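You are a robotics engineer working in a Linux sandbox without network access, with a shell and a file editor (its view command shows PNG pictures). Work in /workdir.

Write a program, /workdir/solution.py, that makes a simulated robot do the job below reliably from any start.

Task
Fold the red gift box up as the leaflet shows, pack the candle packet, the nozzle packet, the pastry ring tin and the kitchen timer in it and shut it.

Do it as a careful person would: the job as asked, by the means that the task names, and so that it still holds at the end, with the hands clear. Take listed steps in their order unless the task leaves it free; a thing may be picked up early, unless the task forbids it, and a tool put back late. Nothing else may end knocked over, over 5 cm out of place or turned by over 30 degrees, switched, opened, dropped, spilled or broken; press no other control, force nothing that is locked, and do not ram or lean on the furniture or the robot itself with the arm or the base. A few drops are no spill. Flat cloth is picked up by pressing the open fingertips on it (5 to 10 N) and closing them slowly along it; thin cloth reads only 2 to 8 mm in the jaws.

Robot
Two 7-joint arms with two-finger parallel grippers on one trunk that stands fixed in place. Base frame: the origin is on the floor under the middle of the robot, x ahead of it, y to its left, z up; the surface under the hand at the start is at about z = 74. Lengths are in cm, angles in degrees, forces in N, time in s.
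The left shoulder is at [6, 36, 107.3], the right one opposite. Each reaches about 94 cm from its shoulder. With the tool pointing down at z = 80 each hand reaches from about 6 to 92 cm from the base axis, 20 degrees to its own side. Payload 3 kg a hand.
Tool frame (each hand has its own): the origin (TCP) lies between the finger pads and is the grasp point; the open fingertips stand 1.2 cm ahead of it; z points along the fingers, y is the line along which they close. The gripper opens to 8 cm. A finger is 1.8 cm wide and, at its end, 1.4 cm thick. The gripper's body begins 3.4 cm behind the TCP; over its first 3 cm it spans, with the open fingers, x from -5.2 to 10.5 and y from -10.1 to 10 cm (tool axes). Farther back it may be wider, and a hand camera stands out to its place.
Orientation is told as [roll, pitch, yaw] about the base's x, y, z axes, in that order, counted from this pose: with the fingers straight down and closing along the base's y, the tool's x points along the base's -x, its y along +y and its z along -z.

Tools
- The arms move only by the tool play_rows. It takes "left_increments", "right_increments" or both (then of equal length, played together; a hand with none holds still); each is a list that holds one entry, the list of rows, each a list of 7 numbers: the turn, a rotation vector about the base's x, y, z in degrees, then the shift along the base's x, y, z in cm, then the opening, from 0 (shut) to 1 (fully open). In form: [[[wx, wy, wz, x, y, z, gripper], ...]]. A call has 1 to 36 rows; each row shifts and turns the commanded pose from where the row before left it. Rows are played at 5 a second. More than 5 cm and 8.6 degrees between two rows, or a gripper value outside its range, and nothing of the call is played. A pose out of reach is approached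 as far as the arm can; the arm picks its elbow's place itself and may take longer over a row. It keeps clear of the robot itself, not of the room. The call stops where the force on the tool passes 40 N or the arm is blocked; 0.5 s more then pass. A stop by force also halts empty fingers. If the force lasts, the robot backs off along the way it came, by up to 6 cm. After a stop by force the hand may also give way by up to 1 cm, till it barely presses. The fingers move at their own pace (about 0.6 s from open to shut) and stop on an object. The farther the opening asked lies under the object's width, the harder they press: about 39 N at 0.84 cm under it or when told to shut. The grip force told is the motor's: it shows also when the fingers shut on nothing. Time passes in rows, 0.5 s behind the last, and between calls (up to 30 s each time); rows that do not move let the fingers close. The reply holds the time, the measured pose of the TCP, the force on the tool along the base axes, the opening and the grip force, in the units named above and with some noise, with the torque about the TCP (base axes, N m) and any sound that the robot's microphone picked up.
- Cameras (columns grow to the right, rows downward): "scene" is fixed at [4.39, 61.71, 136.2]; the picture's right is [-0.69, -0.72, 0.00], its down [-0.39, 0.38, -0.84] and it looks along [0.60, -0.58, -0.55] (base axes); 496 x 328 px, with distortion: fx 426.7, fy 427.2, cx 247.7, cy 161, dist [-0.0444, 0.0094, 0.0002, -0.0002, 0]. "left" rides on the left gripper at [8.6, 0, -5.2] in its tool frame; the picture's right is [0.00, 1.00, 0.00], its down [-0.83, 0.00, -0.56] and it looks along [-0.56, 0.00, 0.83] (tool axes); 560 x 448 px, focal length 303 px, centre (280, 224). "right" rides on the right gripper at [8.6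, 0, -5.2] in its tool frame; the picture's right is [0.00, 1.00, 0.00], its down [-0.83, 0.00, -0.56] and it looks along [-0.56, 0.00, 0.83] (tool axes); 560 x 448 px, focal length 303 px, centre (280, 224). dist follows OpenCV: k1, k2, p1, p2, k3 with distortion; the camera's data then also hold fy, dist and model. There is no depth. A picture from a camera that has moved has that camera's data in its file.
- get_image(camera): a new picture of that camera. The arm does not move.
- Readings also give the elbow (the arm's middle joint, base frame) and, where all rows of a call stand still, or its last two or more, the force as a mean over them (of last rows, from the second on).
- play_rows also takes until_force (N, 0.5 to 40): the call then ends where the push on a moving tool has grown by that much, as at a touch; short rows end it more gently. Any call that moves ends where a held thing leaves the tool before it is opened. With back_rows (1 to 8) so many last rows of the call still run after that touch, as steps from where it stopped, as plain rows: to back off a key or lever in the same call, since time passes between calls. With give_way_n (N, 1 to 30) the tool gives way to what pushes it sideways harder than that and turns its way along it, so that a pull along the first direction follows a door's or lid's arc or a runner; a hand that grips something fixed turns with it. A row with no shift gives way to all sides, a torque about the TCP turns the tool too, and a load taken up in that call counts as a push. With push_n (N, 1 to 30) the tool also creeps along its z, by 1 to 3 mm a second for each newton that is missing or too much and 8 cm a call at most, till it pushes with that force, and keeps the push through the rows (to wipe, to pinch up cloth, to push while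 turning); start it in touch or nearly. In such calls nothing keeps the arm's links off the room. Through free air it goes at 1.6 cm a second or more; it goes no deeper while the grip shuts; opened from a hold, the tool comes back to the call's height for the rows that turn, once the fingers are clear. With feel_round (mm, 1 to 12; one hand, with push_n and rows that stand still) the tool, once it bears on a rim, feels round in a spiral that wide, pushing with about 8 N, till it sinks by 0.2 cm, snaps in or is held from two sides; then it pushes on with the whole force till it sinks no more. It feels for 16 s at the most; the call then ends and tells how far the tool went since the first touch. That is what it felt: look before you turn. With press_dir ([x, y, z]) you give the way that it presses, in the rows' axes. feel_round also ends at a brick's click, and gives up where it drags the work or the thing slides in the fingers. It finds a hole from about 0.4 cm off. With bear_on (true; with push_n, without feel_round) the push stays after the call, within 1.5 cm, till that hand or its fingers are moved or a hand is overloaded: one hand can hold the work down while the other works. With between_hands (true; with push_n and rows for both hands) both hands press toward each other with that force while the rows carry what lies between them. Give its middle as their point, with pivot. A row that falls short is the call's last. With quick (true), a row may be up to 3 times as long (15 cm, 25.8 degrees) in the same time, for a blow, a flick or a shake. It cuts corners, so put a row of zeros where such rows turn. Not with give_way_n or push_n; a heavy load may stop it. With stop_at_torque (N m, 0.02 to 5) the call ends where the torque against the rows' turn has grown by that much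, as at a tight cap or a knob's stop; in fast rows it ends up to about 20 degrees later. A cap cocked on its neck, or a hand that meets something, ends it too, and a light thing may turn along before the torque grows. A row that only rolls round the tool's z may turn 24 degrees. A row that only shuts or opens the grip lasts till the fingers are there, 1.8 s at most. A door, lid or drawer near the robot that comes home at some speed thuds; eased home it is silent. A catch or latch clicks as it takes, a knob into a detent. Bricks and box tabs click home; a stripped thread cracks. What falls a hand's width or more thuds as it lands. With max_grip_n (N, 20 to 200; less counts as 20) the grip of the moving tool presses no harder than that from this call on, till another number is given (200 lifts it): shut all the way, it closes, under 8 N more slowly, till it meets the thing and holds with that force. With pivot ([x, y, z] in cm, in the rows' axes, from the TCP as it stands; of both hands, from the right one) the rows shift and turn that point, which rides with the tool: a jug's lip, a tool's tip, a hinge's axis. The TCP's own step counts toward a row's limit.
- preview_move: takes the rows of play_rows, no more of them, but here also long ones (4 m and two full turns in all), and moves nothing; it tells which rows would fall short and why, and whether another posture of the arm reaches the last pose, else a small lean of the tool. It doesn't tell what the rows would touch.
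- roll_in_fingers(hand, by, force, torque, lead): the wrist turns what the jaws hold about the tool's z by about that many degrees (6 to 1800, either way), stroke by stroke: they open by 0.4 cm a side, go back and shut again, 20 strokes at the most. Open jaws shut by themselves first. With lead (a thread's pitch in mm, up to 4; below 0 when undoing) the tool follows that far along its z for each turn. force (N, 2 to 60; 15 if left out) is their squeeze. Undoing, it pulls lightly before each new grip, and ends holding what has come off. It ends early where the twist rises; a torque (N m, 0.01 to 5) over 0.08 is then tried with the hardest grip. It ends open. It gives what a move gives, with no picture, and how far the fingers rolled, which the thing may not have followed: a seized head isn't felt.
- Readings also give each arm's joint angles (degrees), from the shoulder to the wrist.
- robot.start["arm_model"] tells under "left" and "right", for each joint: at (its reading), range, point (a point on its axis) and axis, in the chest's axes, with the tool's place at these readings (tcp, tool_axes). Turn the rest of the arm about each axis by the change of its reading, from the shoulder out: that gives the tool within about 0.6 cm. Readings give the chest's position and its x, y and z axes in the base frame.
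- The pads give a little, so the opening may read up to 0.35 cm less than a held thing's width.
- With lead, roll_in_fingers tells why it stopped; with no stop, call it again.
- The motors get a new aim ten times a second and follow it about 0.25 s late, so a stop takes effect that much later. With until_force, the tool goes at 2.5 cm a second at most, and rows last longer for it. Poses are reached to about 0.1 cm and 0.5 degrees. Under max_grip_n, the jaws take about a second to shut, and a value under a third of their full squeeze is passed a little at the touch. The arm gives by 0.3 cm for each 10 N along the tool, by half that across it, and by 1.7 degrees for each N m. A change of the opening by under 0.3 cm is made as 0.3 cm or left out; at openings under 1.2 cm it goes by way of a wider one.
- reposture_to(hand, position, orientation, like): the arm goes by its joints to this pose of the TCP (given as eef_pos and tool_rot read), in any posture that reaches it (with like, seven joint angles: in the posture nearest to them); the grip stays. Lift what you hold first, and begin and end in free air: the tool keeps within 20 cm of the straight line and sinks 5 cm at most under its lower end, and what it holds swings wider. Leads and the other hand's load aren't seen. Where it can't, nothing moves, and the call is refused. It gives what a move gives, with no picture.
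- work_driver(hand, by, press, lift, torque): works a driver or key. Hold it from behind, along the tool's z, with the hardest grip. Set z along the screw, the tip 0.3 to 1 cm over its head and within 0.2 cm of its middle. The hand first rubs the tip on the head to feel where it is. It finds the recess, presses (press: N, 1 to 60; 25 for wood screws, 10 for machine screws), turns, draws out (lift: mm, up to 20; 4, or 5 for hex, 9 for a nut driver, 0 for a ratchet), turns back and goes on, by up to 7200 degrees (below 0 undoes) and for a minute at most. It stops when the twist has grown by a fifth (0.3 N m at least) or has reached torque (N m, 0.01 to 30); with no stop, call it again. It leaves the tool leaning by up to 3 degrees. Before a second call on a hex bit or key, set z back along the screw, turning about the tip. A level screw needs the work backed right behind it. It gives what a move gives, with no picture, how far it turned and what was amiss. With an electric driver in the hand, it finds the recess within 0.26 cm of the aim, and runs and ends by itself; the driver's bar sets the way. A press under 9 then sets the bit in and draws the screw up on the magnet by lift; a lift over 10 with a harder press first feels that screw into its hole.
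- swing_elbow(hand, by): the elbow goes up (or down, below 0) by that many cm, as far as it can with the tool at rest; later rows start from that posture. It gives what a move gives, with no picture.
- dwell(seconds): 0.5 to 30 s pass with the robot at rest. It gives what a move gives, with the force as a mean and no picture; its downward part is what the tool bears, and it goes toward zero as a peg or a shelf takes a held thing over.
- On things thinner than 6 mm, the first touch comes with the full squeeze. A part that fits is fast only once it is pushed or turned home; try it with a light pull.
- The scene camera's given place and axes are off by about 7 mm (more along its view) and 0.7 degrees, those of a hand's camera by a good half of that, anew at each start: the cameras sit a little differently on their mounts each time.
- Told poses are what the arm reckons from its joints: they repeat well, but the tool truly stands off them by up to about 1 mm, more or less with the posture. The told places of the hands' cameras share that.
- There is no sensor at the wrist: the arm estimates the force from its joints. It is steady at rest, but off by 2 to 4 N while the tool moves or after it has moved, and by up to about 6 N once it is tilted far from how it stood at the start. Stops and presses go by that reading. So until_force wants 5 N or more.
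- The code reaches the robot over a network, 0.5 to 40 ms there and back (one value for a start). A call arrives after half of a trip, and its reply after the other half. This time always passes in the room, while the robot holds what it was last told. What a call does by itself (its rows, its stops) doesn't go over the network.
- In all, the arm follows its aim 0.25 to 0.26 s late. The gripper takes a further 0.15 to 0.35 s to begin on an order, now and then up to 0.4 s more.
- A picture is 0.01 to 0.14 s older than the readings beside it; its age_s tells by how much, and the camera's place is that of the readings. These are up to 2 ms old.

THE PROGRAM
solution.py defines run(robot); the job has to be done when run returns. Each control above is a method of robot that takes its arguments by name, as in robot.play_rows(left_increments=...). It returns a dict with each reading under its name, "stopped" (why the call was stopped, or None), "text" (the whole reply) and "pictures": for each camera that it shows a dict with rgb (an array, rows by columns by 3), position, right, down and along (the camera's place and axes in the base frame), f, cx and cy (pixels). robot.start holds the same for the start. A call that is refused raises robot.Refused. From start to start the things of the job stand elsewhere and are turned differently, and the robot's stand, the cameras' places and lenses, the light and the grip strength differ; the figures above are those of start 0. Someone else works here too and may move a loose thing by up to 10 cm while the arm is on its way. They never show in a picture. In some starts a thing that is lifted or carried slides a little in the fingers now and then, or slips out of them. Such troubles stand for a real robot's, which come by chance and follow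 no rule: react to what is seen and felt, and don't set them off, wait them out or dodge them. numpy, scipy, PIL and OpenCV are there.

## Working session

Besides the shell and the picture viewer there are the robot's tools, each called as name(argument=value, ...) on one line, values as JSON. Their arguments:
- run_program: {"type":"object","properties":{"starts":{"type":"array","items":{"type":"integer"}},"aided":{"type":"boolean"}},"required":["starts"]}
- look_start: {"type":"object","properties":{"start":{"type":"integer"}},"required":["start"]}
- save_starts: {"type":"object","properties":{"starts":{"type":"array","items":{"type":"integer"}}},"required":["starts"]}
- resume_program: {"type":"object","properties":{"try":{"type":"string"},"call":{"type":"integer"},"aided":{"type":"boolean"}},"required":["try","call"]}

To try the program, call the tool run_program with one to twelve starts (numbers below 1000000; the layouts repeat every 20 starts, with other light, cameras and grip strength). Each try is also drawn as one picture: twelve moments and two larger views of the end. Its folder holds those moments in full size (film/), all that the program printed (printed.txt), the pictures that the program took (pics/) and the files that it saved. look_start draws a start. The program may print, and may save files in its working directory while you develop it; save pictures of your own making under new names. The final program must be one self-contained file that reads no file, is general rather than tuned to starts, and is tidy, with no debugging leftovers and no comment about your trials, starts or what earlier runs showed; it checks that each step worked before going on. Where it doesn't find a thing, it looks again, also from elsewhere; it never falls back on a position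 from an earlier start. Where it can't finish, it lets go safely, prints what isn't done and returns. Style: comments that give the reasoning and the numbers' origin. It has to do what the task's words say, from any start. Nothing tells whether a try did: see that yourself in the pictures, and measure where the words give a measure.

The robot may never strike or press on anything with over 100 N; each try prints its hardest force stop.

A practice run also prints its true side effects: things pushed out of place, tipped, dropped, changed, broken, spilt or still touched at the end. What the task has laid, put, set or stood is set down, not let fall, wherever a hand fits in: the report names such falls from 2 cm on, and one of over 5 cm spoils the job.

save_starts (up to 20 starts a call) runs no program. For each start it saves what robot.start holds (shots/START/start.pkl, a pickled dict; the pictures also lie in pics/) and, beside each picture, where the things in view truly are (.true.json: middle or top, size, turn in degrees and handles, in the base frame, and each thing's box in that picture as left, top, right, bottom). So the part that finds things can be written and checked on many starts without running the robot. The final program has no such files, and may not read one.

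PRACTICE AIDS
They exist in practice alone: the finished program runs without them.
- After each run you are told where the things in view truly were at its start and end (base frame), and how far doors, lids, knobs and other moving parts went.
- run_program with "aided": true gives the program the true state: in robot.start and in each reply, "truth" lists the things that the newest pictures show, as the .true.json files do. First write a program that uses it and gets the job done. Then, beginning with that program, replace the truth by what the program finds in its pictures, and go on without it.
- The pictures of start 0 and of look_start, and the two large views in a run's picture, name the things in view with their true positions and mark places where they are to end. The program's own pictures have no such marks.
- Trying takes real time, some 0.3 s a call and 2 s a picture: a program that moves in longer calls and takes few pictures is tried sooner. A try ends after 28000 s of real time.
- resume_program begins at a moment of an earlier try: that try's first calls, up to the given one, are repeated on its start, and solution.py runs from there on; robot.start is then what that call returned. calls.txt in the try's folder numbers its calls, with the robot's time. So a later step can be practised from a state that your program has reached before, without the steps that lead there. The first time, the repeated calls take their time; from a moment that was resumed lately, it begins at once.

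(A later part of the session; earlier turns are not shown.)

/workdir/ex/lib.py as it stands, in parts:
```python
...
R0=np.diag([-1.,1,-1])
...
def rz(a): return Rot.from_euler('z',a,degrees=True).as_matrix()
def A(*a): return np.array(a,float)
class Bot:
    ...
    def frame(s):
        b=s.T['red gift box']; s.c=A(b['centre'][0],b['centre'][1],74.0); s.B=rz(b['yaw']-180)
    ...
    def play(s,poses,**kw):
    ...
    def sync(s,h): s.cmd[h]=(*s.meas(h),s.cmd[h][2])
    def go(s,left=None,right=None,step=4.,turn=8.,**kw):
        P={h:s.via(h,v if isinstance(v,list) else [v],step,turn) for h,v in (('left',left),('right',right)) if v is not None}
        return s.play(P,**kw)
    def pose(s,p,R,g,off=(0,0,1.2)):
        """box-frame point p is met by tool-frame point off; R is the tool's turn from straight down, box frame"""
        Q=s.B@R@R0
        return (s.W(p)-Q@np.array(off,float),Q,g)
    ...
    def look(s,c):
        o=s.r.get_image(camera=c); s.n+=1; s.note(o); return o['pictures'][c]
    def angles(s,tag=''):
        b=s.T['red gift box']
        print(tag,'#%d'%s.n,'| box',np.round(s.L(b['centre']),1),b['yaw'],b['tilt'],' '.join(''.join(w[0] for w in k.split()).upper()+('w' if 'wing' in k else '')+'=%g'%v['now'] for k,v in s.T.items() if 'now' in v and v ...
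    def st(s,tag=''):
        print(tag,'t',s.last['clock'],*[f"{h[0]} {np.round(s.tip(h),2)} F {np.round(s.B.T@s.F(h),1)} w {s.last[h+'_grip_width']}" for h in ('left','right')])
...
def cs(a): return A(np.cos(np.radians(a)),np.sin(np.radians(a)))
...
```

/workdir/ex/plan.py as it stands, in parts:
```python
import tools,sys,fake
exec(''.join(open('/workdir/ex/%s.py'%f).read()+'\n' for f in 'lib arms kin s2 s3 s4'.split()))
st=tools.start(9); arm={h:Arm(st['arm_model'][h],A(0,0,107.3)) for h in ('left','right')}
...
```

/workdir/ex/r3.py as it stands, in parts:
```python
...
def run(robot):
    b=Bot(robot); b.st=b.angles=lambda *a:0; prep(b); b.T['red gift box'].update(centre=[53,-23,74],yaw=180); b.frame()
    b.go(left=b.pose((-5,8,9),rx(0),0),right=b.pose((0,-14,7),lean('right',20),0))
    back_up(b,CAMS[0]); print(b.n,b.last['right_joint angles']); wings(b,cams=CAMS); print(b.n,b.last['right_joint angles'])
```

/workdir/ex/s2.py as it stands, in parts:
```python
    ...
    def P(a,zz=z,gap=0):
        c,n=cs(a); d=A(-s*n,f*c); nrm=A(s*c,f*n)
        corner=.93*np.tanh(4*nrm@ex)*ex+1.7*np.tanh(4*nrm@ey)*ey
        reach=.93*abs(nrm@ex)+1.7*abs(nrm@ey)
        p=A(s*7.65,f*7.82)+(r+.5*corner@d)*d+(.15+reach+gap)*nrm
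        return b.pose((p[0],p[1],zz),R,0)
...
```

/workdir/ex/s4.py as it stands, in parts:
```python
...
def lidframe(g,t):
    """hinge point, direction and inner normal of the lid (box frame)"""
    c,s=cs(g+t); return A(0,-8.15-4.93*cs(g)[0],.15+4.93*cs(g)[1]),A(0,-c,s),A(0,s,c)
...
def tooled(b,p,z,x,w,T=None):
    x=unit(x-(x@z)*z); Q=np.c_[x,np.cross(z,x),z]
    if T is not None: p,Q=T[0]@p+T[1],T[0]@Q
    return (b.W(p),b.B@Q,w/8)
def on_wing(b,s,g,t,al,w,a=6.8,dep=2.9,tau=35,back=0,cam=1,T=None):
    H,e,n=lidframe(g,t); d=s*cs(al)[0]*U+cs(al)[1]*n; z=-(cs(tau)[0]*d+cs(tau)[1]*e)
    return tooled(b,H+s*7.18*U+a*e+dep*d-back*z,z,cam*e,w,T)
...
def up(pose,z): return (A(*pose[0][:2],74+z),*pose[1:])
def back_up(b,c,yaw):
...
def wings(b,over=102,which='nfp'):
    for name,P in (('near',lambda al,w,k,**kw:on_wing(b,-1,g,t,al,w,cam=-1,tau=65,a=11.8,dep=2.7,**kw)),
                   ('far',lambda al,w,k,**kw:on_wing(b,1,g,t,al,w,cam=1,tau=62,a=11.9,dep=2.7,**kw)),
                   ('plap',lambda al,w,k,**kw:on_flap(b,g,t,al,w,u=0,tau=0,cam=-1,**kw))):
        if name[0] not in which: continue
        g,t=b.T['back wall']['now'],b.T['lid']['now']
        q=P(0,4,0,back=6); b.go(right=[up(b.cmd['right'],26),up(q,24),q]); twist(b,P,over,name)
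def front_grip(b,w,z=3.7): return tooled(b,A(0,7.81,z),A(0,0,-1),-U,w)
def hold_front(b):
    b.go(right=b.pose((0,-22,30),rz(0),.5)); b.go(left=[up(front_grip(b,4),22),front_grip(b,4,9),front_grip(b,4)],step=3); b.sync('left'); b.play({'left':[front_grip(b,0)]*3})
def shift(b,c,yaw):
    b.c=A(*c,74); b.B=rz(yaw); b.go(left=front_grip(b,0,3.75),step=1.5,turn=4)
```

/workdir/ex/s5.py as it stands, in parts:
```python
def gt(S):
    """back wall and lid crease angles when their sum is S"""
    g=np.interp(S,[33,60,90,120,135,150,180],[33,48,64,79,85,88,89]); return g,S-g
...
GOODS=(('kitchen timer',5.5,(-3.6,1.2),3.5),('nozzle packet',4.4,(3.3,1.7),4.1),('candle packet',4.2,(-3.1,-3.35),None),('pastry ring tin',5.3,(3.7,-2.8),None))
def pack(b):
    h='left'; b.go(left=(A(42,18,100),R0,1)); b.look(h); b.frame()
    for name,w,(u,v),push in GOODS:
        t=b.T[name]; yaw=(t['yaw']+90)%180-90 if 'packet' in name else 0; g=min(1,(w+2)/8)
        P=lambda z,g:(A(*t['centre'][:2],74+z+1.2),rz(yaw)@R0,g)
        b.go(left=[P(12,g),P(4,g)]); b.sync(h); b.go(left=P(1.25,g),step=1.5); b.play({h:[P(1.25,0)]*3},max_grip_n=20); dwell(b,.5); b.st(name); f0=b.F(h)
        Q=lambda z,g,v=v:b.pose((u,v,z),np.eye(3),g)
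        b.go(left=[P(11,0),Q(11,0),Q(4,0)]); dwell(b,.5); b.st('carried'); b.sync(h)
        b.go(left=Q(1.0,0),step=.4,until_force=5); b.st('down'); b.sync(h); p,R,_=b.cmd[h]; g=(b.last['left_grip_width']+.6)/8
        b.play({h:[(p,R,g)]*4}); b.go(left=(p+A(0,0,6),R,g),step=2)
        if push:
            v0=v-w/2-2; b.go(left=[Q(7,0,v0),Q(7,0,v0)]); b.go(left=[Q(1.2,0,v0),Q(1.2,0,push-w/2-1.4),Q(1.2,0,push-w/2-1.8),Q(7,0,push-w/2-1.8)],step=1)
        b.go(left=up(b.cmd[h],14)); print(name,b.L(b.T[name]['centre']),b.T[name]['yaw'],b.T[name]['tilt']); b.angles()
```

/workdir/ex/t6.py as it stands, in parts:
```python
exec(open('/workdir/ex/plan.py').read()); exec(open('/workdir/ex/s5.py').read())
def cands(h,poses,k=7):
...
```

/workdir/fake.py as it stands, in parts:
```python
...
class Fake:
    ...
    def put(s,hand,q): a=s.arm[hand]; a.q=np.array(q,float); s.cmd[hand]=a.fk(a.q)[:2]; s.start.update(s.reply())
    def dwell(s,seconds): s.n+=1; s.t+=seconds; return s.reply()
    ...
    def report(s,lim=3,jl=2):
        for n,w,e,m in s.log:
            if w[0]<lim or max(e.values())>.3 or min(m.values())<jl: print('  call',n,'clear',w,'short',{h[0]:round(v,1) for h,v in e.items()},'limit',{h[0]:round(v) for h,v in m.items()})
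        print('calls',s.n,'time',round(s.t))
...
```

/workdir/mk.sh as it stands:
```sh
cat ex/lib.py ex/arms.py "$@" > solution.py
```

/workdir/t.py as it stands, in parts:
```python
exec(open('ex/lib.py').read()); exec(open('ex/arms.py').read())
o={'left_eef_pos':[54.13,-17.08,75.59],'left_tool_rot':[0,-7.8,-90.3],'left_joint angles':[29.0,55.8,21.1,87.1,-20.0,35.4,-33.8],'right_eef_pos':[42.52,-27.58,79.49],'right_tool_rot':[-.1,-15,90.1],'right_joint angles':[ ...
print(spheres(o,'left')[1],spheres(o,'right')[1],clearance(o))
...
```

resume_program(try="044_start9", call=167, aided=true)

```text
start 9: the program ran to its end; ended at 424 s after 35 calls; force stops 0; side effects: candle packet was let fall 5 cm into its place; picture: runs/045_start9/film.png
truly, at the start (base frame, cm): red gift box middle [51.3, -20.3, 74.1], turned 175.0 degrees; candle packet middle [52.9, 28.6, 75.4], turned -85.0 degrees; red gift box inside top [51.3, -20.5, 74.3], turned 175.0 degrees; nozzle packet middle [46.8, 14.3, 75.4], turned -80.0 degrees; pastry ring tin middle [45.2, 27.7, 75.4], turned -173.0 degrees; kitchen timer middle [54.5, 15.2, 75.4], turned -173.0 degrees; white goods tray middle [50.0, 21.2, 74.6], turned -173.0 degrees; red gift box right side middle [41.2, -19.4, 74.1], turned to -0.0 degrees (shut 90.0, open 0.0); red gift box back wall middle [50.4, -30.9, 74.1], turned to -0.0 degrees (shut 90.0, open 0.0); red gift box left side middle [61.4, -21.2, 74.1], turned to -0.0 degrees (shut 90.0, open 0.0); red gift box front wall middle [52.2, -9.7, 74.1], turned to -0.0 degrees (shut 90.0, open 0.0); red gift box right back ear middle [40.3, -30.0, 74.1], turned to 0.0 degrees (shut 90.0, open 0.0); red gift box wall top middle [52.5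, -6.9, 74.1], turned to -0.0 degrees (shut 90.0, open 0.0); red gift box right front ear middle [42.2, -8.7, 74.1], turned to -0.0 degrees (shut 90.0, open 0.0); red gift box left back ear middle [60.5, -31.7, 74.1], turned to 0.0 degrees (shut 90.0, open 0.0); red gift box left front ear middle [62.3, -10.5, 74.1], turned to -0.0 degrees (shut 90.0, open 0.0)
truly, at the end (base frame, cm): red gift box middle [52.1, -23.8, 74.1], turned 158.0 degrees; candle packet middle [53.1, 28.9, 75.4], turned -84.0 degrees; red gift box inside top [52.1, -24.0, 74.3], turned 158.0 degrees; nozzle packet middle [56.5, -21.5, 75.3], turned -22.0 degrees; pastry ring tin middle [45.2, 27.7, 75.4], turned -173.0 degrees; kitchen timer middle [50.0, -19.6, 75.4], turned 168.0 degrees; white goods tray middle [50.0, 21.3, 74.6], turned -173.0 degrees; red gift box lid flap middle [42.7, -47.4, 87.0], turned to 50.0 degrees (shut 90.0, open 0.0); red gift box left lid wing middle [53.2, -43.8, 82.3], turned to 49.9 degrees (shut 90.0, open 0.0); red gift box lid middle [45.2, -41.2, 80.9], turned to -1.0 degrees (shut 90.0, open 0.0); red gift box right lid wing middle [37.6, -37.6, 82.3], turned to 50.0 degrees (shut 90.0, open 0.0); blue t-shirt middle [81.5, 39.9, 76.8], its own corners (two of the hem, then the upper outer ends) [[75.2, 41.7, 74.2], [78.1, 33.0, 74.2], [81.1, 30.3, 74.1], [77.1, 48.2, 74.1]], the middle of its top edge [91.5, 37.8, 74.2], 20% lying open; red gift box back wall middle [48.3, -33.3, 75.5], turned to 33.3 degrees (shut 90.0, open 0.0); red gift box left back ear middle [53.7, -33.2, 76.6], turned to 83.8 degrees (shut 90.0, open 0.0); red gift box right back ear middle [44.6, -29.3, 76.6], turned to 88.8 degrees (shut 90.0, open 0.0); red gift box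 wall top middle [55.0, -16.5, 79.1], turned to 83.1 degrees (shut 90.0, open 0.0)
truly, parts that move: red gift box right side turns from 90 (shut) to 0 (open) degrees: -0 at the start, -0 to 89 on the way, 89 at the end; red gift box back wall turns from 90 (shut) to 0 (open) degrees: -0 at the start, -0 to 33.9 on the way, 33.3 at the end; red gift box left side turns from 90 (shut) to 0 (open) degrees: -0 at the start, -0 to 89 on the way, 88.9 at the end; red gift box front wall turns from 90 (shut) to 0 (open) degrees: -0 at the start, -0 to 89.7 on the way, 89.5 at the end; red gift box right back ear turns from 90 (shut) to 0 (open) degrees: 0 at the start, 0 to 88.9 on the way, 88.8 at the end; red gift box wall top turns from 90 (shut) to 0 (open) degrees: -0 at the start, -0 to 83.6 on the way, 83.1 at the end; red gift box right front ear turns from 90 (shut) to 0 (open) degrees: -0 at the start, -0 to 89.6 on the way, 89.6 at the end; red gift box left back ear turns from 90 (shut) to 0 (open) degrees: 0 at the start, 0 to 83.9 on the way, 83.8 at the end
let go #4 | box [ 0.  -0.1  0.1] 158.0 0 IW=96 FW=89.5 WT=83.1 RFE=89.6 RS=89 LS=88.9 RBE=88.9 LBE=83.8 BW=33.4 RLWw=50 LF=50 L=-0.9 LLWw=49.9
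kitchen timer t 377.3 l [-12.43  37.32   1.18] F [-0.4  0.1  1.8] w 5.38 r [  1.12 -29.6   30.81] F [-1.1  0.4  0.3] w 7.99
carried t 381.8 l [-3.64  1.19  3.93] F [ 1.8 -0.8  1.6] w 5.38 r [  1.13 -29.58  30.81] F [-0.6 -0.2 -1. ] w 7.99
down t 383.9 l [-3.6   1.21  1.06] F [-1.3 -1.5  4.3] w 5.38 r [  1.12 -29.6   30.81] F [-0.6 -0.1 -1. ] w 7.99
kitchen timer [-3.5   3.33  1.4 ] 167.0 0
 #18 | box [0.1 0.1 0.1] 158.0 0 IW=96 FW=89.5 WT=83.1 RS=89 LS=88.9 RBE=88.8 LBE=83.8 BW=33.4 RLWw=50 L=-1
nozzle packet t 399.4 l [-19.25  33.62   1.22] F [ 1.9 -1.9 -0.6] w 4.29 r [  1.14 -29.6   30.82] F [-0.5 -0.9 -0.4] w 7.99
carried t 404.0 l [3.34 1.63 3.96] F [0.9 0.2 0.4] w 4.29 r [  1.14 -29.59  30.82] F [-0.5 -1.2  0.6] w 7.99
down t 406.4 l [3.28 1.65 1.1 ] F [ 2.3 -2.3  2.7] w 4.29 r [  1.14 -29.6   30.82] F [-0.5 -1.3  0.6] w 7.99
nozzle packet [3.2 4.1 1.3] -22.0 0
 #30 | box [-0.   0.3  0.1] 158.0 0 IW=96 FW=89.5 WT=83.1 RS=89 LS=88.9 RBE=88.8 LBE=83.8 BW=33.3 LF=50 LLWw=49.9
candle packet t 422.9 l [-18.98  49.22   1.28] F [ 1.5 -1.6  1. ] w 4.09 r [  1.14 -29.6   30.81] F [-0.8 -1.6 -0.5] w 7.99
  NOTE 35 left 51.86 stopped in row 4 (left hand): the held thing left the tool; the commanded pose is now the measured one
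STOP t 424.5 l [-17.94  45.85  11.  ] F [ 1.  -0.7  2. ] w 1.72 r [  1.16 -29.61  30.81] F [-1.5  0.6  0.2] w 7.99
 #35 | box [-0.   0.3  0.1] 158.0 0 WT=83.1 RBE=88.8 LBE=83.8 BW=33.3 RLWw=50 LF=50 L=-1 LLWw=49.9
```

```bash
cd /workdir
python - <<'E'
s=open('ex/s5.py').read()
s=s.replace("def pack(b):","def pack(b,first=0):").replace("in GOODS:","in GOODS[first:]:").replace("b.go(left=(A(42,18,100),R0,1))","b.go(left=[up(b.cmd[h],20),(A(42,18,100),R0,1)])")
s=s.replace("[P(11,0),Q(11,0),Q(4,0)]","[P(7.5,0),Q(7.5,0),Q(4,0)]")
open('ex/s5.py','w').write(s)
E
cat > ex/r2.py <<'E'
def run(robot):
    b=Bot(robot); pack(b,2); b.go(left=b.pose((-8,0,24),rz(0),1)); b.look('left')
E
sh mk.sh ex/s2.py ex/s3.py ex/s4.py ex/s5.py ex/r2.py; tail -1 runs/045_start9/calls.txt
```

```text
202 424.5 s play_rows
```

resume_program(try="045_start9", call=202, aided=true)

```text
start 9: the program ran to its end; ended at 457 s after 17 calls; force stops 0; side effects: pastry ring tin was let fall 3 cm into its place; picture: runs/046_start9/film.png
truly, at the start (base frame, cm): red gift box middle [51.3, -20.3, 74.1], turned 175.0 degrees; candle packet middle [52.9, 28.6, 75.4], turned -85.0 degrees; red gift box inside top [51.3, -20.5, 74.3], turned 175.0 degrees; nozzle packet middle [46.8, 14.3, 75.4], turned -80.0 degrees; pastry ring tin middle [45.2, 27.7, 75.4], turned -173.0 degrees; kitchen timer middle [54.5, 15.2, 75.4], turned -173.0 degrees; white goods tray middle [50.0, 21.2, 74.6], turned -173.0 degrees; red gift box right side middle [41.2, -19.4, 74.1], turned to -0.0 degrees (shut 90.0, open 0.0); red gift box back wall middle [50.4, -30.9, 74.1], turned to -0.0 degrees (shut 90.0, open 0.0); red gift box left side middle [61.4, -21.2, 74.1], turned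 to -0.0 degrees (shut 90.0, open 0.0); red gift box front wall middle [52.2, -9.7, 74.1], turned to -0.0 degrees (shut 90.0, open 0.0); red gift box right back ear middle [40.3, -30.0, 74.1], turned to 0.0 degrees (shut 90.0, open 0.0); red gift box wall top middle [52.5, -6.9, 74.1], turned to -0.0 degrees (shut 90.0, open 0.0); red gift box right front ear middle [42.2, -8.7, 74.1], turned to -0.0 degrees (shut 90.0, open 0.0); red gift box left back ear middle [60.5, -31.7, 74.1], turned to 0.0 degrees (shut 90.0, open 0.0); red gift box left front ear middle [62.3, -10.5, 74.1], turned to -0.0 degrees (shut 90.0, open 0.0)
truly, at the end (base frame, cm): red gift box middle [51.9, -24.2, 74.1], turned 158.0 degrees; candle packet middle [48.0, -26.2, 75.3], turned -21.0 degrees; red gift box inside top [51.9, -24.3, 74.3], turned 158.0 degrees; nozzle packet middle [46.9, 14.3, 75.4], turned -81.0 degrees; pastry ring tin middle [47.5, 14.5, 77.5], turned -175.0 degrees; kitchen timer middle [50.0, -19.7, 75.4], turned 168.0 degrees; white goods tray middle [50.0, 21.3, 74.6], turned -173.0 degrees; red gift box lid flap middle [42.5, -47.9, 86.9], turned to 50.0 degrees (shut 90.0, open 0.0); red gift box wall top middle [54.8, -16.9, 79.1], turned to 83.1 degrees (shut 90.0, open 0.0); red gift box front wall middle [55.0, -16.6, 76.6], turned to 89.5 degrees (shut 90.0, open 0.0); red gift box inner wall middle [54.7, -17.2, 76.7], turned to 96.0 degrees (shut 90.0, open 0.0); red gift box left lid wing middle [53.0, -44.3, 82.3], turned to 49.9 degrees (shut 90.0, open 0.0); red gift box lid middle [45.0, -41.6, 80.9], turned to -1.0 degrees (shut 90.0, open 0.0); red gift box right lid wing middle [37.3, -38.0, 82.3], turned to 50.0 degrees (shut 90.0, open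 0.0); red gift box left front ear middle [59.3, -18.7, 76.7], turned to 89.6 degrees (shut 90.0, open 0.0); red gift box right side middle [44.8, -21.3, 76.6], turned to 88.9 degrees (shut 90.0, open 0.0)
truly, parts that move: red gift box right side turns from 90 (shut) to 0 (open) degrees: -0 at the start, -0 to 89 on the way, 88.9 at the end; red gift box back wall turns from 90 (shut) to 0 (open) degrees: -0 at the start, -0 to 33.5 on the way, 32.9 at the end; red gift box left side turns from 90 (shut) to 0 (open) degrees: -0 at the start, -0 to 88.9 on the way, 88.9 at the end; red gift box front wall turns from 90 (shut) to 0 (open) degrees: -0 at the start, -0 to 89.6 on the way, 89.5 at the end; red gift box right back ear turns from 90 (shut) to 0 (open) degrees: 0 at the start, 0 to 88.9 on the way, 83.6 at the end; red gift box wall top turns from 90 (shut) to 0 (open) degrees: -0 at the start, -0 to 83.6 on the way, 83.1 at the end; red gift box right front ear turns from 90 (shut) to 0 (open) degrees: -0 at the start, -0 to 89.6 on the way, 89.6 at the end; red gift box left back ear turns from 90 (shut) to 0 (open) degrees: 0 at the start, 0 to 83.8 on the way, 83.7 at the end
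candle packet t 436.3 l [-19.04  49.19   1.28] F [ 0.6 -3.4  0.6] w 4.09 r [  1.07 -29.74  30.8 ] F [-1.1  0.6  0.1] w 7.99
carried t 441.2 l [-3.12 -3.27  3.98] F [ 2.6 -1.1  1. ] w 4.09 r [  1.08 -29.72  30.8 ] F [-0.3 -0.4  0.7] w 7.99
down t 443.8 l [-3.06 -3.41  1.17] F [ 0.1 -1.9  3.9] w 4.09 r [  1.07 -29.73  30.8 ] F [-0.4 -0.6  0.4] w 7.99
candle packet [-2.98 -3.58  1.3 ] -21.0 0
 #12 | box [-0.1 -0.3  0.1] 158.0 0 LF=50 L=-1 RLWw=50 WT=83.1 FW=89.5 IW=96 RS=88.9 BW=32.9 LBE=83.7 RBE=83.6 LS=88.9
pastry ring tin t 455.4 l [-25.72  45.24   1.23] F [1.8 0.2 2.6] w 5.18 r [  1.05 -29.74  30.81] F [-0.5 -1.1  0.6] w 7.99
  NOTE 17 left 36.18 stopped in row 8 (left hand): the held thing left the tool; the commanded pose is now the measured one
STOP t 457.4 l [-15.12  27.92   7.43] F [ 2.7 -0.6  1.7] w 3.7 r [  1.08 -29.72  30.81] F [-1.3 -1.7 -0.5] w 7.99
 #17 | box [-0.1 -0.3  0.1] 158.0 0 LF=50 LLWw=49.9 L=-1 RLWw=50 WT=83.1 FW=89.5 IW=96 RS=88.9 BW=32.9 LBE=83.7
```

```bash
cd /workdir
cat >> ex/s5.py <<'E'
def behind(b,S,a=13.3,gap=0,lean=35):
    H,e,n=lidframe(*gt(S)); z=A(0,cs(lean)[1],-cs(lean)[0]); x=A(0,-cs(lean)[0],-cs(lean)[1])
    corner=max(0,(15.3-a)*np.tan(np.radians(90-lean-S)))
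    return tooled(b,H+a*e-(.15+gap+corner)*n+.9*x-1.2*z,z,x,0)
def raise_lid(b,top=120):
    def pr(t): b.st(); b.angles(t)
    b.frame(); S=b.T['back wall']['now']+b.T['lid']['now']
    b.go(left=[front_grip(b,3,16),front_grip(b,3,9),front_grip(b,3,4)],right=[up(behind(b,S,gap=3),28),behind(b,S,gap=3)],step=3); b.sync('left'); b.play({'left':[front_grip(b,0,4)]*3})
    b.go(right=[behind(b,x) for x in np.linspace(S,80,12)]); pr('80')
    b.go(right=[behind(b,x) for x in np.linspace(80,top,10)]); dwell(b,4); pr('top')
    b.go(right=[behind(b,x) for x in np.linspace(top,58,14)]); b.go(right=up(b.cmd['right'],28)); pr('rest')
    b.play({'left':[front_grip(b,3,4)]*4}); b.go(left=[front_grip(b,3,10),b.pose((0,18,28),rz(0),0)]); pr('let go')
def lid_at(g,t,S):
    """the angles as the lid goes on from (g,t) to the sum S"""
    k=np.clip((125-S)/(125-g-t),0,1); a,c=gt(S); a0,c0=gt(g+t); return a+k*(g-a0),c+k*(t-c0)
def wing_pose(b,s,g,t,u,a=11.6,n=3.1,lam=32,dz=0,dv=0):
    H,e,nn=lidframe(g,t); z=-(cs(lam)[1]*s*U+A(0,0,cs(lam)[0])); x=s*U*cs(lam)[0]-A(0,0,cs(lam)[1])
    return tooled(b,H+a*e+n*nn+s*u*U+A(0,dv,dz)+.9*x-1.2*z,z,x,0)
def wings_in(b,u=7.0):
    def pr(t): b.st(); b.angles(t)
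    b.frame(); g,t=b.T['back wall']['now'],b.T['lid']['now']
    def both(L,**kw): b.go(left=[wing_pose(b,-1,*a,**k) for a,k in L],right=[wing_pose(b,1,*a,**k) for a,k in L],**kw)
    l,r=wing_pose(b,-1,g,t,12),wing_pose(b,1,g,t,12)
    b.go(right=[up(b.cmd['right'],30),up(r,30),r]); b.go(left=[up(b.cmd['left'],30),up(l,30),l]); b.sync('left'); b.sync('right'); pr('beside')
    both([((g,t,u),dict(n=3.3))],step=.4); pr('squeezed')
    for SS in (np.linspace(g+t,100,9),np.linspace(100,128,8),np.linspace(128,146,7),np.linspace(146,164,7)):
        both([((*lid_at(g,t,S),u),dict(n=np.interp(S,[90,160],[3.3,2.8]),dz=-np.interp(S,[g+t,g+t+8,125,160],[0,.4,.4,0]))) for S in SS[1:]]); pr('S %d'%SS[-1])
    dwell(b,3); both([((*gt(164),10),dict(n=2.8)),((*gt(164),12),dict(n=2.8,dz=4))],step=.7); pr('released'); dwell(b,3); pr('later')
E
cat > ex/r2.py <<'E'
def run(robot):
    b=Bot(robot); b.frame(); b.go(left=b.pose((-12,0,30),rz(0),1)); b.look('left'); raise_lid(b); wings_in(b); b.look('left'); b.look('right')
E
sh mk.sh ex/s2.py ex/s3.py ex/s4.py ex/s5.py ex/r2.py
cat > ex/f1.py <<'E'
import fake,sys
exec(''.join(open('/workdir/ex/%s.py'%f).read()+'\n' for f in 'lib arms s2 s3 s4 s5'.split()))
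f=fake.Fake(9); f.put('left',[51.3,47.6,-0.8,96.0,0.6,36.4,50.5]); f.put('right',[95.0,-60.9,-111.1,134.6,-59.4,44.2,-63.0])
b=Bot(f); b.st=lambda *a:0; b.angles=lambda *a:0; b.T['red gift box'].update(centre=[53.7,-23.5,74],yaw=180)
b.T['back wall']={'now':34}; b.T['lid']={'now':-1}
back_up(b,(47,-27),20); hold_front(b); b.go(right=(A(36,-45,102),rz(12)@R0,1)); shift(b,(44.5,-27),12); wings(b); b.go(right=b.pose((-12,-16,30),rz(0),1))
b.go(right=(A(42,-52,106),R0,1)); shift(b,(52,-24),-22); b.go(left=front_grip(b,4,16)); f.log=[]
b.T['red gift box'].update(centre=[52,-24,74],yaw=158)
b.angles=lambda t='':print(b.n,t,b.last['left_joint angles'],b.last['left_elbow'],b.last['right_joint angles'],b.last['right_elbow'])
b.go(left=b.pose((-12,0,30),rz(0),1)); raise_lid(b); b.T['back wall']={'now':46}; b.T['lid']={'now':22}; wings_in(b); f.report(5,15)
E
python ex/f1.py | tail -32
```

```text
50 80 [38.9, 53.2, 10.4, 82.1, -11.6, 45.8, 31.3] [28.6, 15.9, 119.7] [62.1, -34.4, -80.9, 159.6, 2.5, 23.8, -88.1] [5.3, -54.6, 134.1]
  CLEAR 51 (2.2, 8, 10)
52 top [38.9, 53.2, 10.4, 82.1, -11.6, 45.8, 31.3] [28.6, 15.9, 119.7] [89.4, -30.9, -90.1, 155.7, 10.1, 12.5, -81.8] [14.1, -52.3, 134.4]
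54 rest [38.9, 53.2, 10.4, 82.1, -11.6, 45.8, 31.3] [28.6, 15.9, 119.7] [36.4, -43.2, -59.8, 155.4, -2.0, 45.9, -82.9] [-4.8, -52.8, 133.2]
56 let go [29.0, 26.1, 12.7, 88.8, -6.1, 65.8, 20.9] [23.6, 24.2, 132.2] [36.4, -43.2, -59.8, 155.4, -2.0, 45.9, -82.9] [-4.8, -52.8, 133.2]
58 beside [64.1, 36.1, 5.6, 97.7, -51.5, 33.6, 86.8] [16.3, 12.9, 128.0] [118.7, -53.7, -113.8, 100.3, -32.6, 88.7, -140.3] [25.8, -56.5, 123.3]
59 squeezed [61.0, 41.4, 6.3, 89.3, -48.7, 34.6, 80.3] [18.3, 11.9, 125.6] [111.7, -49.9, -109.5, 112.3, -31.3, 83.9, -137.8] [22.8, -57.2, 125.6]
60 S 100 [56.9, 33.7, 3.4, 103.4, -53.0, 26.1, 82.4] [18.9, 15.3, 129.0] [122.8, -53.2, -111.6, 106.8, -30.5, 83.0, -131.9] [27.1, -54.7, 123.8]
61 S 128 [55.7, 32.7, -1.4, 110.1, -59.8, 18.5, 87.3] [19.7, 16.3, 129.4] [132.3, -58.1, -115.5, 101.4, -31.8, 80.7, -128.4] [30.8, -52.2, 121.0]
62 S 146 [56.6, 35.1, -5.0, 110.8, -65.1, 14.4, 92.3] [20.3, 15.6, 128.4] [136.6, -61.4, -118.1, 98.7, -33.4, 78.8, -127.4] [32.5, -51.0, 119.0]
63 S 164 [58.5, 39.4, -8.4, 109.1, -69.9, 11.4, 98.2] [20.8, 14.1, 126.5] [139.3, -64.6, -120.8, 96.9, -35.1, 76.5, -127.4] [33.6, -50.4, 117.1]
65 released [62.0, 29.2, -9.0, 119.5, -71.6, 13.2, 101.3] [17.7, 16.7, 130.9] [142.9, -64.9, -120.4, 84.7, -33.1, 85.2, -131.0] [34.5, -48.6, 116.9]
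66 later [62.0, 29.2, -9.0, 119.5, -71.6, 13.2, 101.3] [17.7, 16.7, 130.9] [142.9, -64.9, -120.4, 84.7, -33.1, 85.2, -131.0] [34.5, -48.6, 116.9]
  call 50 clear (11.8, 8, 10) short {'r': np.float64(0.0)} limit {'l': 46, 'r': 14}
  call 51 clear (2.2, 8, 10) short {'r': np.float64(0.0)} limit {'l': 46, 'r': 14}
  call 53 clear (2.2, 8, 10) short {'r': np.float64(0.0)} limit {'l': 46, 'r': 14}
  call 54 clear (17.2, 8, 10) short {'r': np.float64(0.0)} limit {'l': 46, 'r': 15}
  call 65 clear (13.3, 11, 11) short {'l': np.float64(0.0), 'r': np.float64(0.0)} limit {'l': 14, 'r': 21}
calls 66 time 154
```

resume_program(try="045_start9", call=171, aided=true)

```text
start 9: the program crashed; ended at 407 s after 15 calls; force stops 0; side effects: none; picture: runs/047_start9/film.png
truly, at the start (base frame, cm): red gift box middle [51.3, -20.3, 74.1], turned 175.0 degrees; candle packet middle [52.9, 28.6, 75.4], turned -85.0 degrees; red gift box inside top [51.3, -20.5, 74.3], turned 175.0 degrees; nozzle packet middle [46.8, 14.3, 75.4], turned -80.0 degrees; pastry ring tin middle [45.2, 27.7, 75.4], turned -173.0 degrees; kitchen timer middle [54.5, 15.2, 75.4], turned -173.0 degrees; white goods tray middle [50.0, 21.2, 74.6], turned -173.0 degrees; red gift box right side middle [41.2, -19.4, 74.1], turned to -0.0 degrees (shut 90.0, open 0.0); red gift box back wall middle [50.4, -30.9, 74.1], turned to -0.0 degrees (shut 90.0, open 0.0); red gift box left side middle [61.4, -21.2, 74.1], turned to -0.0 degrees (shut 90.0, open 0.0); red gift box front wall middle [52.2, -9.7, 74.1], turned to -0.0 degrees (shut 90.0, open 0.0); red gift box right back ear middle [40.3, -30.0, 74.1], turned to 0.0 degrees (shut 90.0, open 0.0); red gift box wall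 top middle [52.5, -6.9, 74.1], turned to -0.0 degrees (shut 90.0, open 0.0); red gift box right front ear middle [42.2, -8.7, 74.1], turned to -0.0 degrees (shut 90.0, open 0.0); red gift box left back ear middle [60.5, -31.7, 74.1], turned to 0.0 degrees (shut 90.0, open 0.0); red gift box left front ear middle [62.3, -10.5, 74.1], turned to -0.0 degrees (shut 90.0, open 0.0)
truly, at the end (base frame, cm): red gift box middle [52.2, -23.4, 74.1], turned 151.0 degrees; red gift box inside top [52.1, -23.5, 74.3], turned 151.0 degrees; red gift box left lid wing middle [50.0, -44.8, 79.9], turned to 49.9 degrees (shut 90.0, open 0.0); red gift box lid flap middle [39.0, -47.3, 82.9], turned to 67.7 degrees (shut 90.0, open 0.0); red gift box lid middle [42.5, -40.9, 78.4], turned to -1.4 degrees (shut 90.0, open 0.0); red gift box left back ear middle [52.6, -33.0, 76.7], turned to 81.9 degrees (shut 90.0, open 0.0); red gift box right lid wing middle [35.2, -36.7, 79.9], turned to 50.0 degrees (shut 90.0, open 0.0); red gift box back wall middle [47.1, -32.6, 75.0], turned to 20.6 degrees (shut 90.0, open 0.0); red gift box right back ear middle [44.0, -27.9, 76.6], turned to 88.8 degrees (shut 90.0, open 0.0); red gift box left side middle [58.9, -27.1, 76.6], turned to 88.8 degrees (shut 90.0, open 0.0); red gift box right side middle [45.4, -19.7, 76.6], turned to 89.0 degrees (shut 90.0, open 0.0); red gift box wall top middle [56.0, -16.5, 79.1], turned to 82.5 degrees (shut 90.0, open 0.0); red gift box inner wall middle [55.8, -16.9, 76.7], turned to 96.5 degrees (shut 90.0, open 0.0); red gift box front wall middle [56.1, -16.2, 76.6], turned to 89.5 degrees (shut 90.0, open 0.0)
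truly, parts that move: red gift box right side turns from 90 (shut) to 0 (open) degrees: -0 at the start, -0 to 89 on the way, 89 at the end; red gift box back wall turns from 90 (shut) to 0 (open) degrees: -0 at the start, -0 to 33.5 on the way, 20.6 at the end; red gift box left side turns from 90 (shut) to 0 (open) degrees: -0 at the start, -0 to 88.9 on the way, 88.8 at the end; red gift box front wall turns from 90 (shut) to 0 (open) degrees: -0 at the start, -0 to 89.6 on the way, 89.5 at the end; red gift box right back ear turns from 90 (shut) to 0 (open) degrees: 0 at the start, 0 to 88.9 on the way, 88.8 at the end; red gift box wall top turns from 90 (shut) to 0 (open) degrees: -0 at the start, -0 to 83.6 on the way, 82.5 at the end; red gift box right front ear turns from 90 (shut) to 0 (open) degrees: -0 at the start, -0 to 89.6 on the way, 89.6 at the end; red gift box left back ear turns from 90 (shut) to 0 (open) degrees: 0 at the start, 0 to 83.8 on the way, 81.9 at the end
=88.8 LBE=81.9 BW=21.4 LLWw=49.9 L=-0.8 RLWw=50
 t 390.4 l [0.03 7.79 2.75] F [ 0.4 -2.9 -0.1] w 0.96 r [ -0.06 -19.38  27.09] F [ 2.6 -1.  -0.7] w 0.0
rest #9 | box [0.  0.  0.6] 158.0 1 WT=83.2 IW=97.3 FW=89.6 LS=88.8 RS=89 LF=67.7 RBE=88.8 LBE=81.9 BW=21.4 LLWw=49.9 L=-0.8 RLWw=50
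 t 394.2 l [ 0.05 18.   28.01] F [ 1.  -2.  -0.6] w 0.0 r [ -0.04 -19.37  27.04] F [ 1.4 -0.5 -1.4] w 0.0
let go #11 | box [0.  0.  0.1] 158.0 0 WT=82.5 IW=96.5 FW=89.5 LS=88.8 RS=89 LF=67.7 RBE=88.8 LBE=81.9 BW=20.6 LLWw=49.9 L=-1.4 RLWw=50
  NOTE 13 left 21.08 left hand out of reach, approached as far as the arm can: row 12 (row 12: the arm would meet the other arm; short by 3.7 cm and 3.0 degrees)
 t 401.6 l [-11.7  -19.26  28.89] F [ 2.2 -0.2  2.2] w 0.0 r [ 12.7  -22.72   8.16] F [-0.2 -0.9  1.6] w 0.0
beside #13 | box [0.  0.  0.1] 158.0 0 WT=82.5 IW=96.5 FW=89.5 LS=88.8 RS=89 LF=67.7 RBE=88.8 LBE=81.9 BW=20.6 LLWw=49.9 L=-1.4 RLWw=50
  NOTE 14 left 6.38 left hand out of reach, approached as far as the arm can: row 21 (row 21: the arm would meet the other arm; short by 0.4 cm and 0.0 degrees)
Traceback (most recent call last):
  File "solution.py", line 363, in run
    b=Bot(robot); b.frame(); b.go(left=b.pose((-12,0,30),rz(0),1)); b.look('left'); raise_lid(b); wings_in(b); b.look('left'); b.look('right')
                                                                                                  ~~~~~~~~^^^
  File "solution.py", line 358, in wings_in
    both([((g,t,u),dict(n=3.3))],step=.4); pr('squeezed')
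    ~~~~^^^^^^^^^^^^^^^^^^^^^^^^^^^^^^^^^
  File "solution.py", line 355, in both
    def both(L,**kw): b.go(left=[wing_pose(b,-1,*a,**k) for a,k in L],right=[wing_pose(b,1,*a,**k) for a,k in L],**kw)
                      ~~~~^^^^^^^^^^^^^^^^^^^^^^^^^^^^^^^^^^^^^^^^^^^^^^^^^^^^^^^^^^^^^^^^^^^^^^^^^^^^^^^^^^^^^^^^^^^^
  File "solution.py", line 63, in go
    return s.play(P,**kw)
           ~~~~~~^^^^^^^^
  File "solution.py", line 38, in play
    o=s.r.play_rows(**a,**kw); s.n+=1; s.last=o; s.note(o)
Refused: row 1 steps farther than a row can; nothing moved
```

```bash
cd /workdir; head -12 runs/047_start9/printed.txt | cut -c1-220
```

```text
 t 378.7 l [0.02 7.78 2.77] F [ 0.4 -2.2  0.5] w 0.96 r [ -0.01 -13.85  16.94] F [ 0.9 -2.  -0.4] w 0.0
80 #5 | box [0.  0.  0.6] 158.0 1 WT=83.2 IW=97.3 FW=89.6 LS=88.8 RS=89 LF=67.7 RBE=88.8 LBE=81.9 BW=21.4 LLWw=49.9 L=-0.8 RLWw=50
  CLEAR 6 (2.2, 8, 10)
 t 385.7 l [0.03 7.79 2.76] F [ 1.  -1.7  1.6] w 0.96 r [-0.03 -3.26 16.06] F [ 2.4 -0.3  0.6] w 0.0
top #7 | box [0.  0.  0.6] 158.0 1 WT=83.2 IW=97.3 FW=89.6 LS=88.8 RS=89 LF=67.7 RBE=88.8 LBE=81.9 BW=21.4 LLWw=49.9 L=-0.8 RLWw=50
 t 390.4 l [0.03 7.79 2.75] F [ 0.4 -2.9 -0.1] w 0.96 r [ -0.06 -19.38  27.09] F [ 2.6 -1.  -0.7] w 0.0
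rest #9 | box [0.  0.  0.6] 158.0 1 WT=83.2 IW=97.3 FW=89.6 LS=88.8 RS=89 LF=67.7 RBE=88.8 LBE=81.9 BW=21.4 LLWw=49.9 L=-0.8 RLWw=50
 t 394.2 l [ 0.05 18.   28.01] F [ 1.  -2.  -0.6] w 0.0 r [ -0.04 -19.37  27.04] F [ 1.4 -0.5 -1.4] w 0.0
let go #11 | box [0.  0.  0.1] 158.0 0 WT=82.5 IW=96.5 FW=89.5 LS=88.8 RS=89 LF=67.7 RBE=88.8 LBE=81.9 BW=20.6 LLWw=49.9 L=-1.4 RLWw=50
  NOTE 13 left 21.08 left hand out of reach, approached as far as the arm can: row 12 (row 12: the arm would meet the other arm; short by 3.7 cm and 3.0 degrees)
 t 401.6 l [-11.7  -19.26  28.89] F [ 2.2 -0.2  2.2] w 0.0 r [ 12.7  -22.72   8.16] F [-0.2 -0.9  1.6] w 0.0
beside #13 | box [0.  0.  0.1] 158.0 0 WT=82.5 IW=96.5 FW=89.5 LS=88.8 RS=89 LF=67.7 RBE=88.8 LBE=81.9 BW=20.6 LLWw=49.9 L=-1.4 RLWw=50
```

View /workdir/runs/047_start9/film.png

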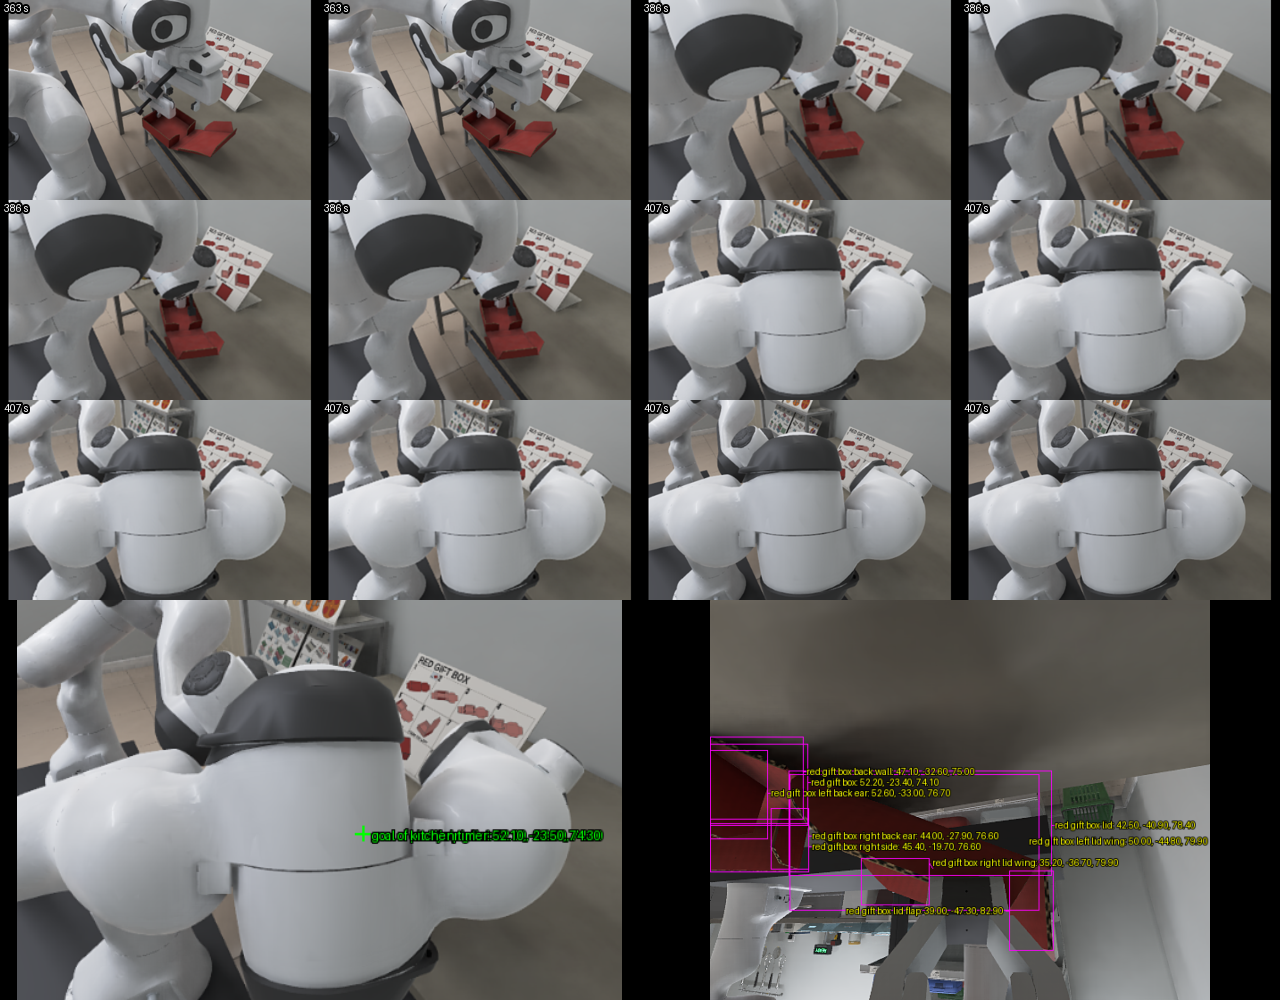

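```bash
cd /workdir
python - <<'E'
s=open('ex/s5.py').read()
a=s.index('def behind'); c=s.index('def lid_at')
s=s[:a]+'''def raise_lid(b,top=120,rest=68):
    def pr(t): b.st(); b.angles(t)
    b.frame(); g,t=b.T['back wall']['now'],b.T['lid']['now']; al=b.T['left lid wing']['now']
    W=lambda g,t,w,**k:on_wing(b,1,g,t,al,w,cam=1,tau=60,a=11.6,dep=2.7,**k)
    b.go(left=[front_grip(b,3,16),front_grip(b,3,9),front_grip(b,3,4)],right=[up(W(g,t,4,back=6),28),W(g,t,4,back=6),W(g,t,4)],step=3); b.sync('left'); b.sync('right')
    b.play({'left':[front_grip(b,0,4)]*3,'right':[W(g,t,0)]*3}); pr('pinched')
    b.go(right=[W(*lid_at(g,t,x),0) for x in np.linspace(g+t,top,20)]); dwell(b,4); pr('top')
    g,t=gt(top); g,t=g-(top-rest)*.6,t-(top-rest)*.4
    b.go(right=[W(g,t,0)],step=1.5,turn=4); pr('back'); b.play({'left':[front_grip(b,3,4)]*4,'right':[W(g,t,4)]*4})
    b.go(left=[front_grip(b,3,10),b.pose((-6,18,26),rz(0),0)],right=W(g,t,4,back=7)); pr('let go')
'''+s[c:]
s=s.replace("b.go(right=[up(b.cmd['right'],30),up(r,30),r]); b.go(left=[up(b.cmd['left'],30),up(l,30),l])","b.go(right=[up(wing_pose(b,1,g,t,15),24),r]); b.go(left=[up(wing_pose(b,-1,g,t,15),24),l])")
open('ex/s5.py','w').write(s)
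E
sh mk.sh ex/s2.py ex/s3.py ex/s4.py ex/s5.py ex/r2.py; sed -i "s/^b.T\['back wall'\]={'now':34}; /b.T['left lid wing']={'now':50}; b.T['back wall']={'now':34}; /" ex/f1.py; python ex/f1.py | tail -16
```

```text
51 top [38.9, 53.2, 10.4, 82.1, -11.6, 45.8, 31.3] [28.6, 15.9, 119.7] [52.1, 56.4, -47.1, 85.7, 4.3, 98.2, -19.9] [28.8, -16.5, 120.1]
52 back [38.9, 53.2, 10.4, 82.1, -11.6, 45.8, 31.3] [28.6, 15.9, 119.7] [41.5, 23.0, -49.0, 123.5, 22.5, 62.6, -53.9] [23.1, -29.2, 134.3]
54 let go [28.5, 16.8, 13.7, 105.7, -4.6, 58.1, 22.1] [19.8, 26.3, 135.2] [42.2, 19.3, -51.8, 116.6, 18.0, 71.6, -51.0] [21.7, -30.6, 135.4]
56 beside [63.3, 36.2, 6.5, 97.6, -52.2, 33.9, 87.1] [16.5, 13.0, 128.0] [16.0, 31.7, -27.6, 101.5, 19.5, 83.2, -178.2] [29.0, -33.4, 130.3]
57 squeezed [60.4, 41.4, 7.1, 89.2, -49.4, 34.9, 80.6] [18.5, 12.0, 125.6] [19.7, 23.9, -28.3, 113.5, 18.0, 78.2, -176.5] [25.6, -33.1, 133.2]
58 S 100 [56.1, 33.7, 4.2, 103.3, -53.7, 26.4, 82.7] [19.1, 15.4, 129.0] [22.8, 27.9, -24.6, 107.6, 21.9, 79.3, -170.7] [27.1, -30.9, 131.7]
59 S 128 [54.9, 32.8, -0.5, 110.0, -60.5, 18.8, 87.6] [19.9, 16.4, 129.4] [24.2, 34.3, -21.5, 102.0, 25.4, 77.9, -167.6] [29.3, -28.9, 129.1]
60 S 146 [55.7, 35.1, -4.1, 110.7, -65.8, 14.8, 92.7] [20.5, 15.7, 128.4] [24.4, 38.7, -20.0, 99.3, 27.2, 76.1, -167.0] [30.7, -27.9, 127.1]
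61 S 164 [57.6, 39.4, -7.4, 109.0, -70.8, 11.8, 98.6] [21.0, 14.3, 126.5] [24.0, 42.9, -18.8, 97.5, 28.7, 73.7, -167.4] [31.9, -27.3, 125.1]
63 released [60.9, 29.2, -7.8, 119.4, -72.3, 13.7, 101.6] [17.9, 16.9, 130.9] [20.6, 45.9, -19.6, 85.3, 27.0, 82.8, -166.2] [33.3, -28.7, 123.7]
64 later [60.9, 29.2, -7.8, 119.4, -72.3, 13.7, 101.6] [17.9, 16.9, 130.9] [20.6, 45.9, -19.6, 85.3, 27.0, 82.8, -166.2] [33.3, -28.7, 123.7]
  call 50 clear (-2.9, 6, 5) short {'r': np.float64(0.0)} limit {'l': 46, 'r': 43}
  call 52 clear (-3.7, 6, 5) short {'r': np.float64(0.0)} limit {'l': 46, 'r': 46}
  call 56 clear (-0.3, 6, 3) short {'l': np.float64(0.0)} limit {'l': 32, 'r': 31}
  call 63 clear (11.5, 6, 3) short {'l': np.float64(0.0), 'r': np.float64(0.0)} limit {'l': 14, 'r': 42}
calls 64 time 152
```

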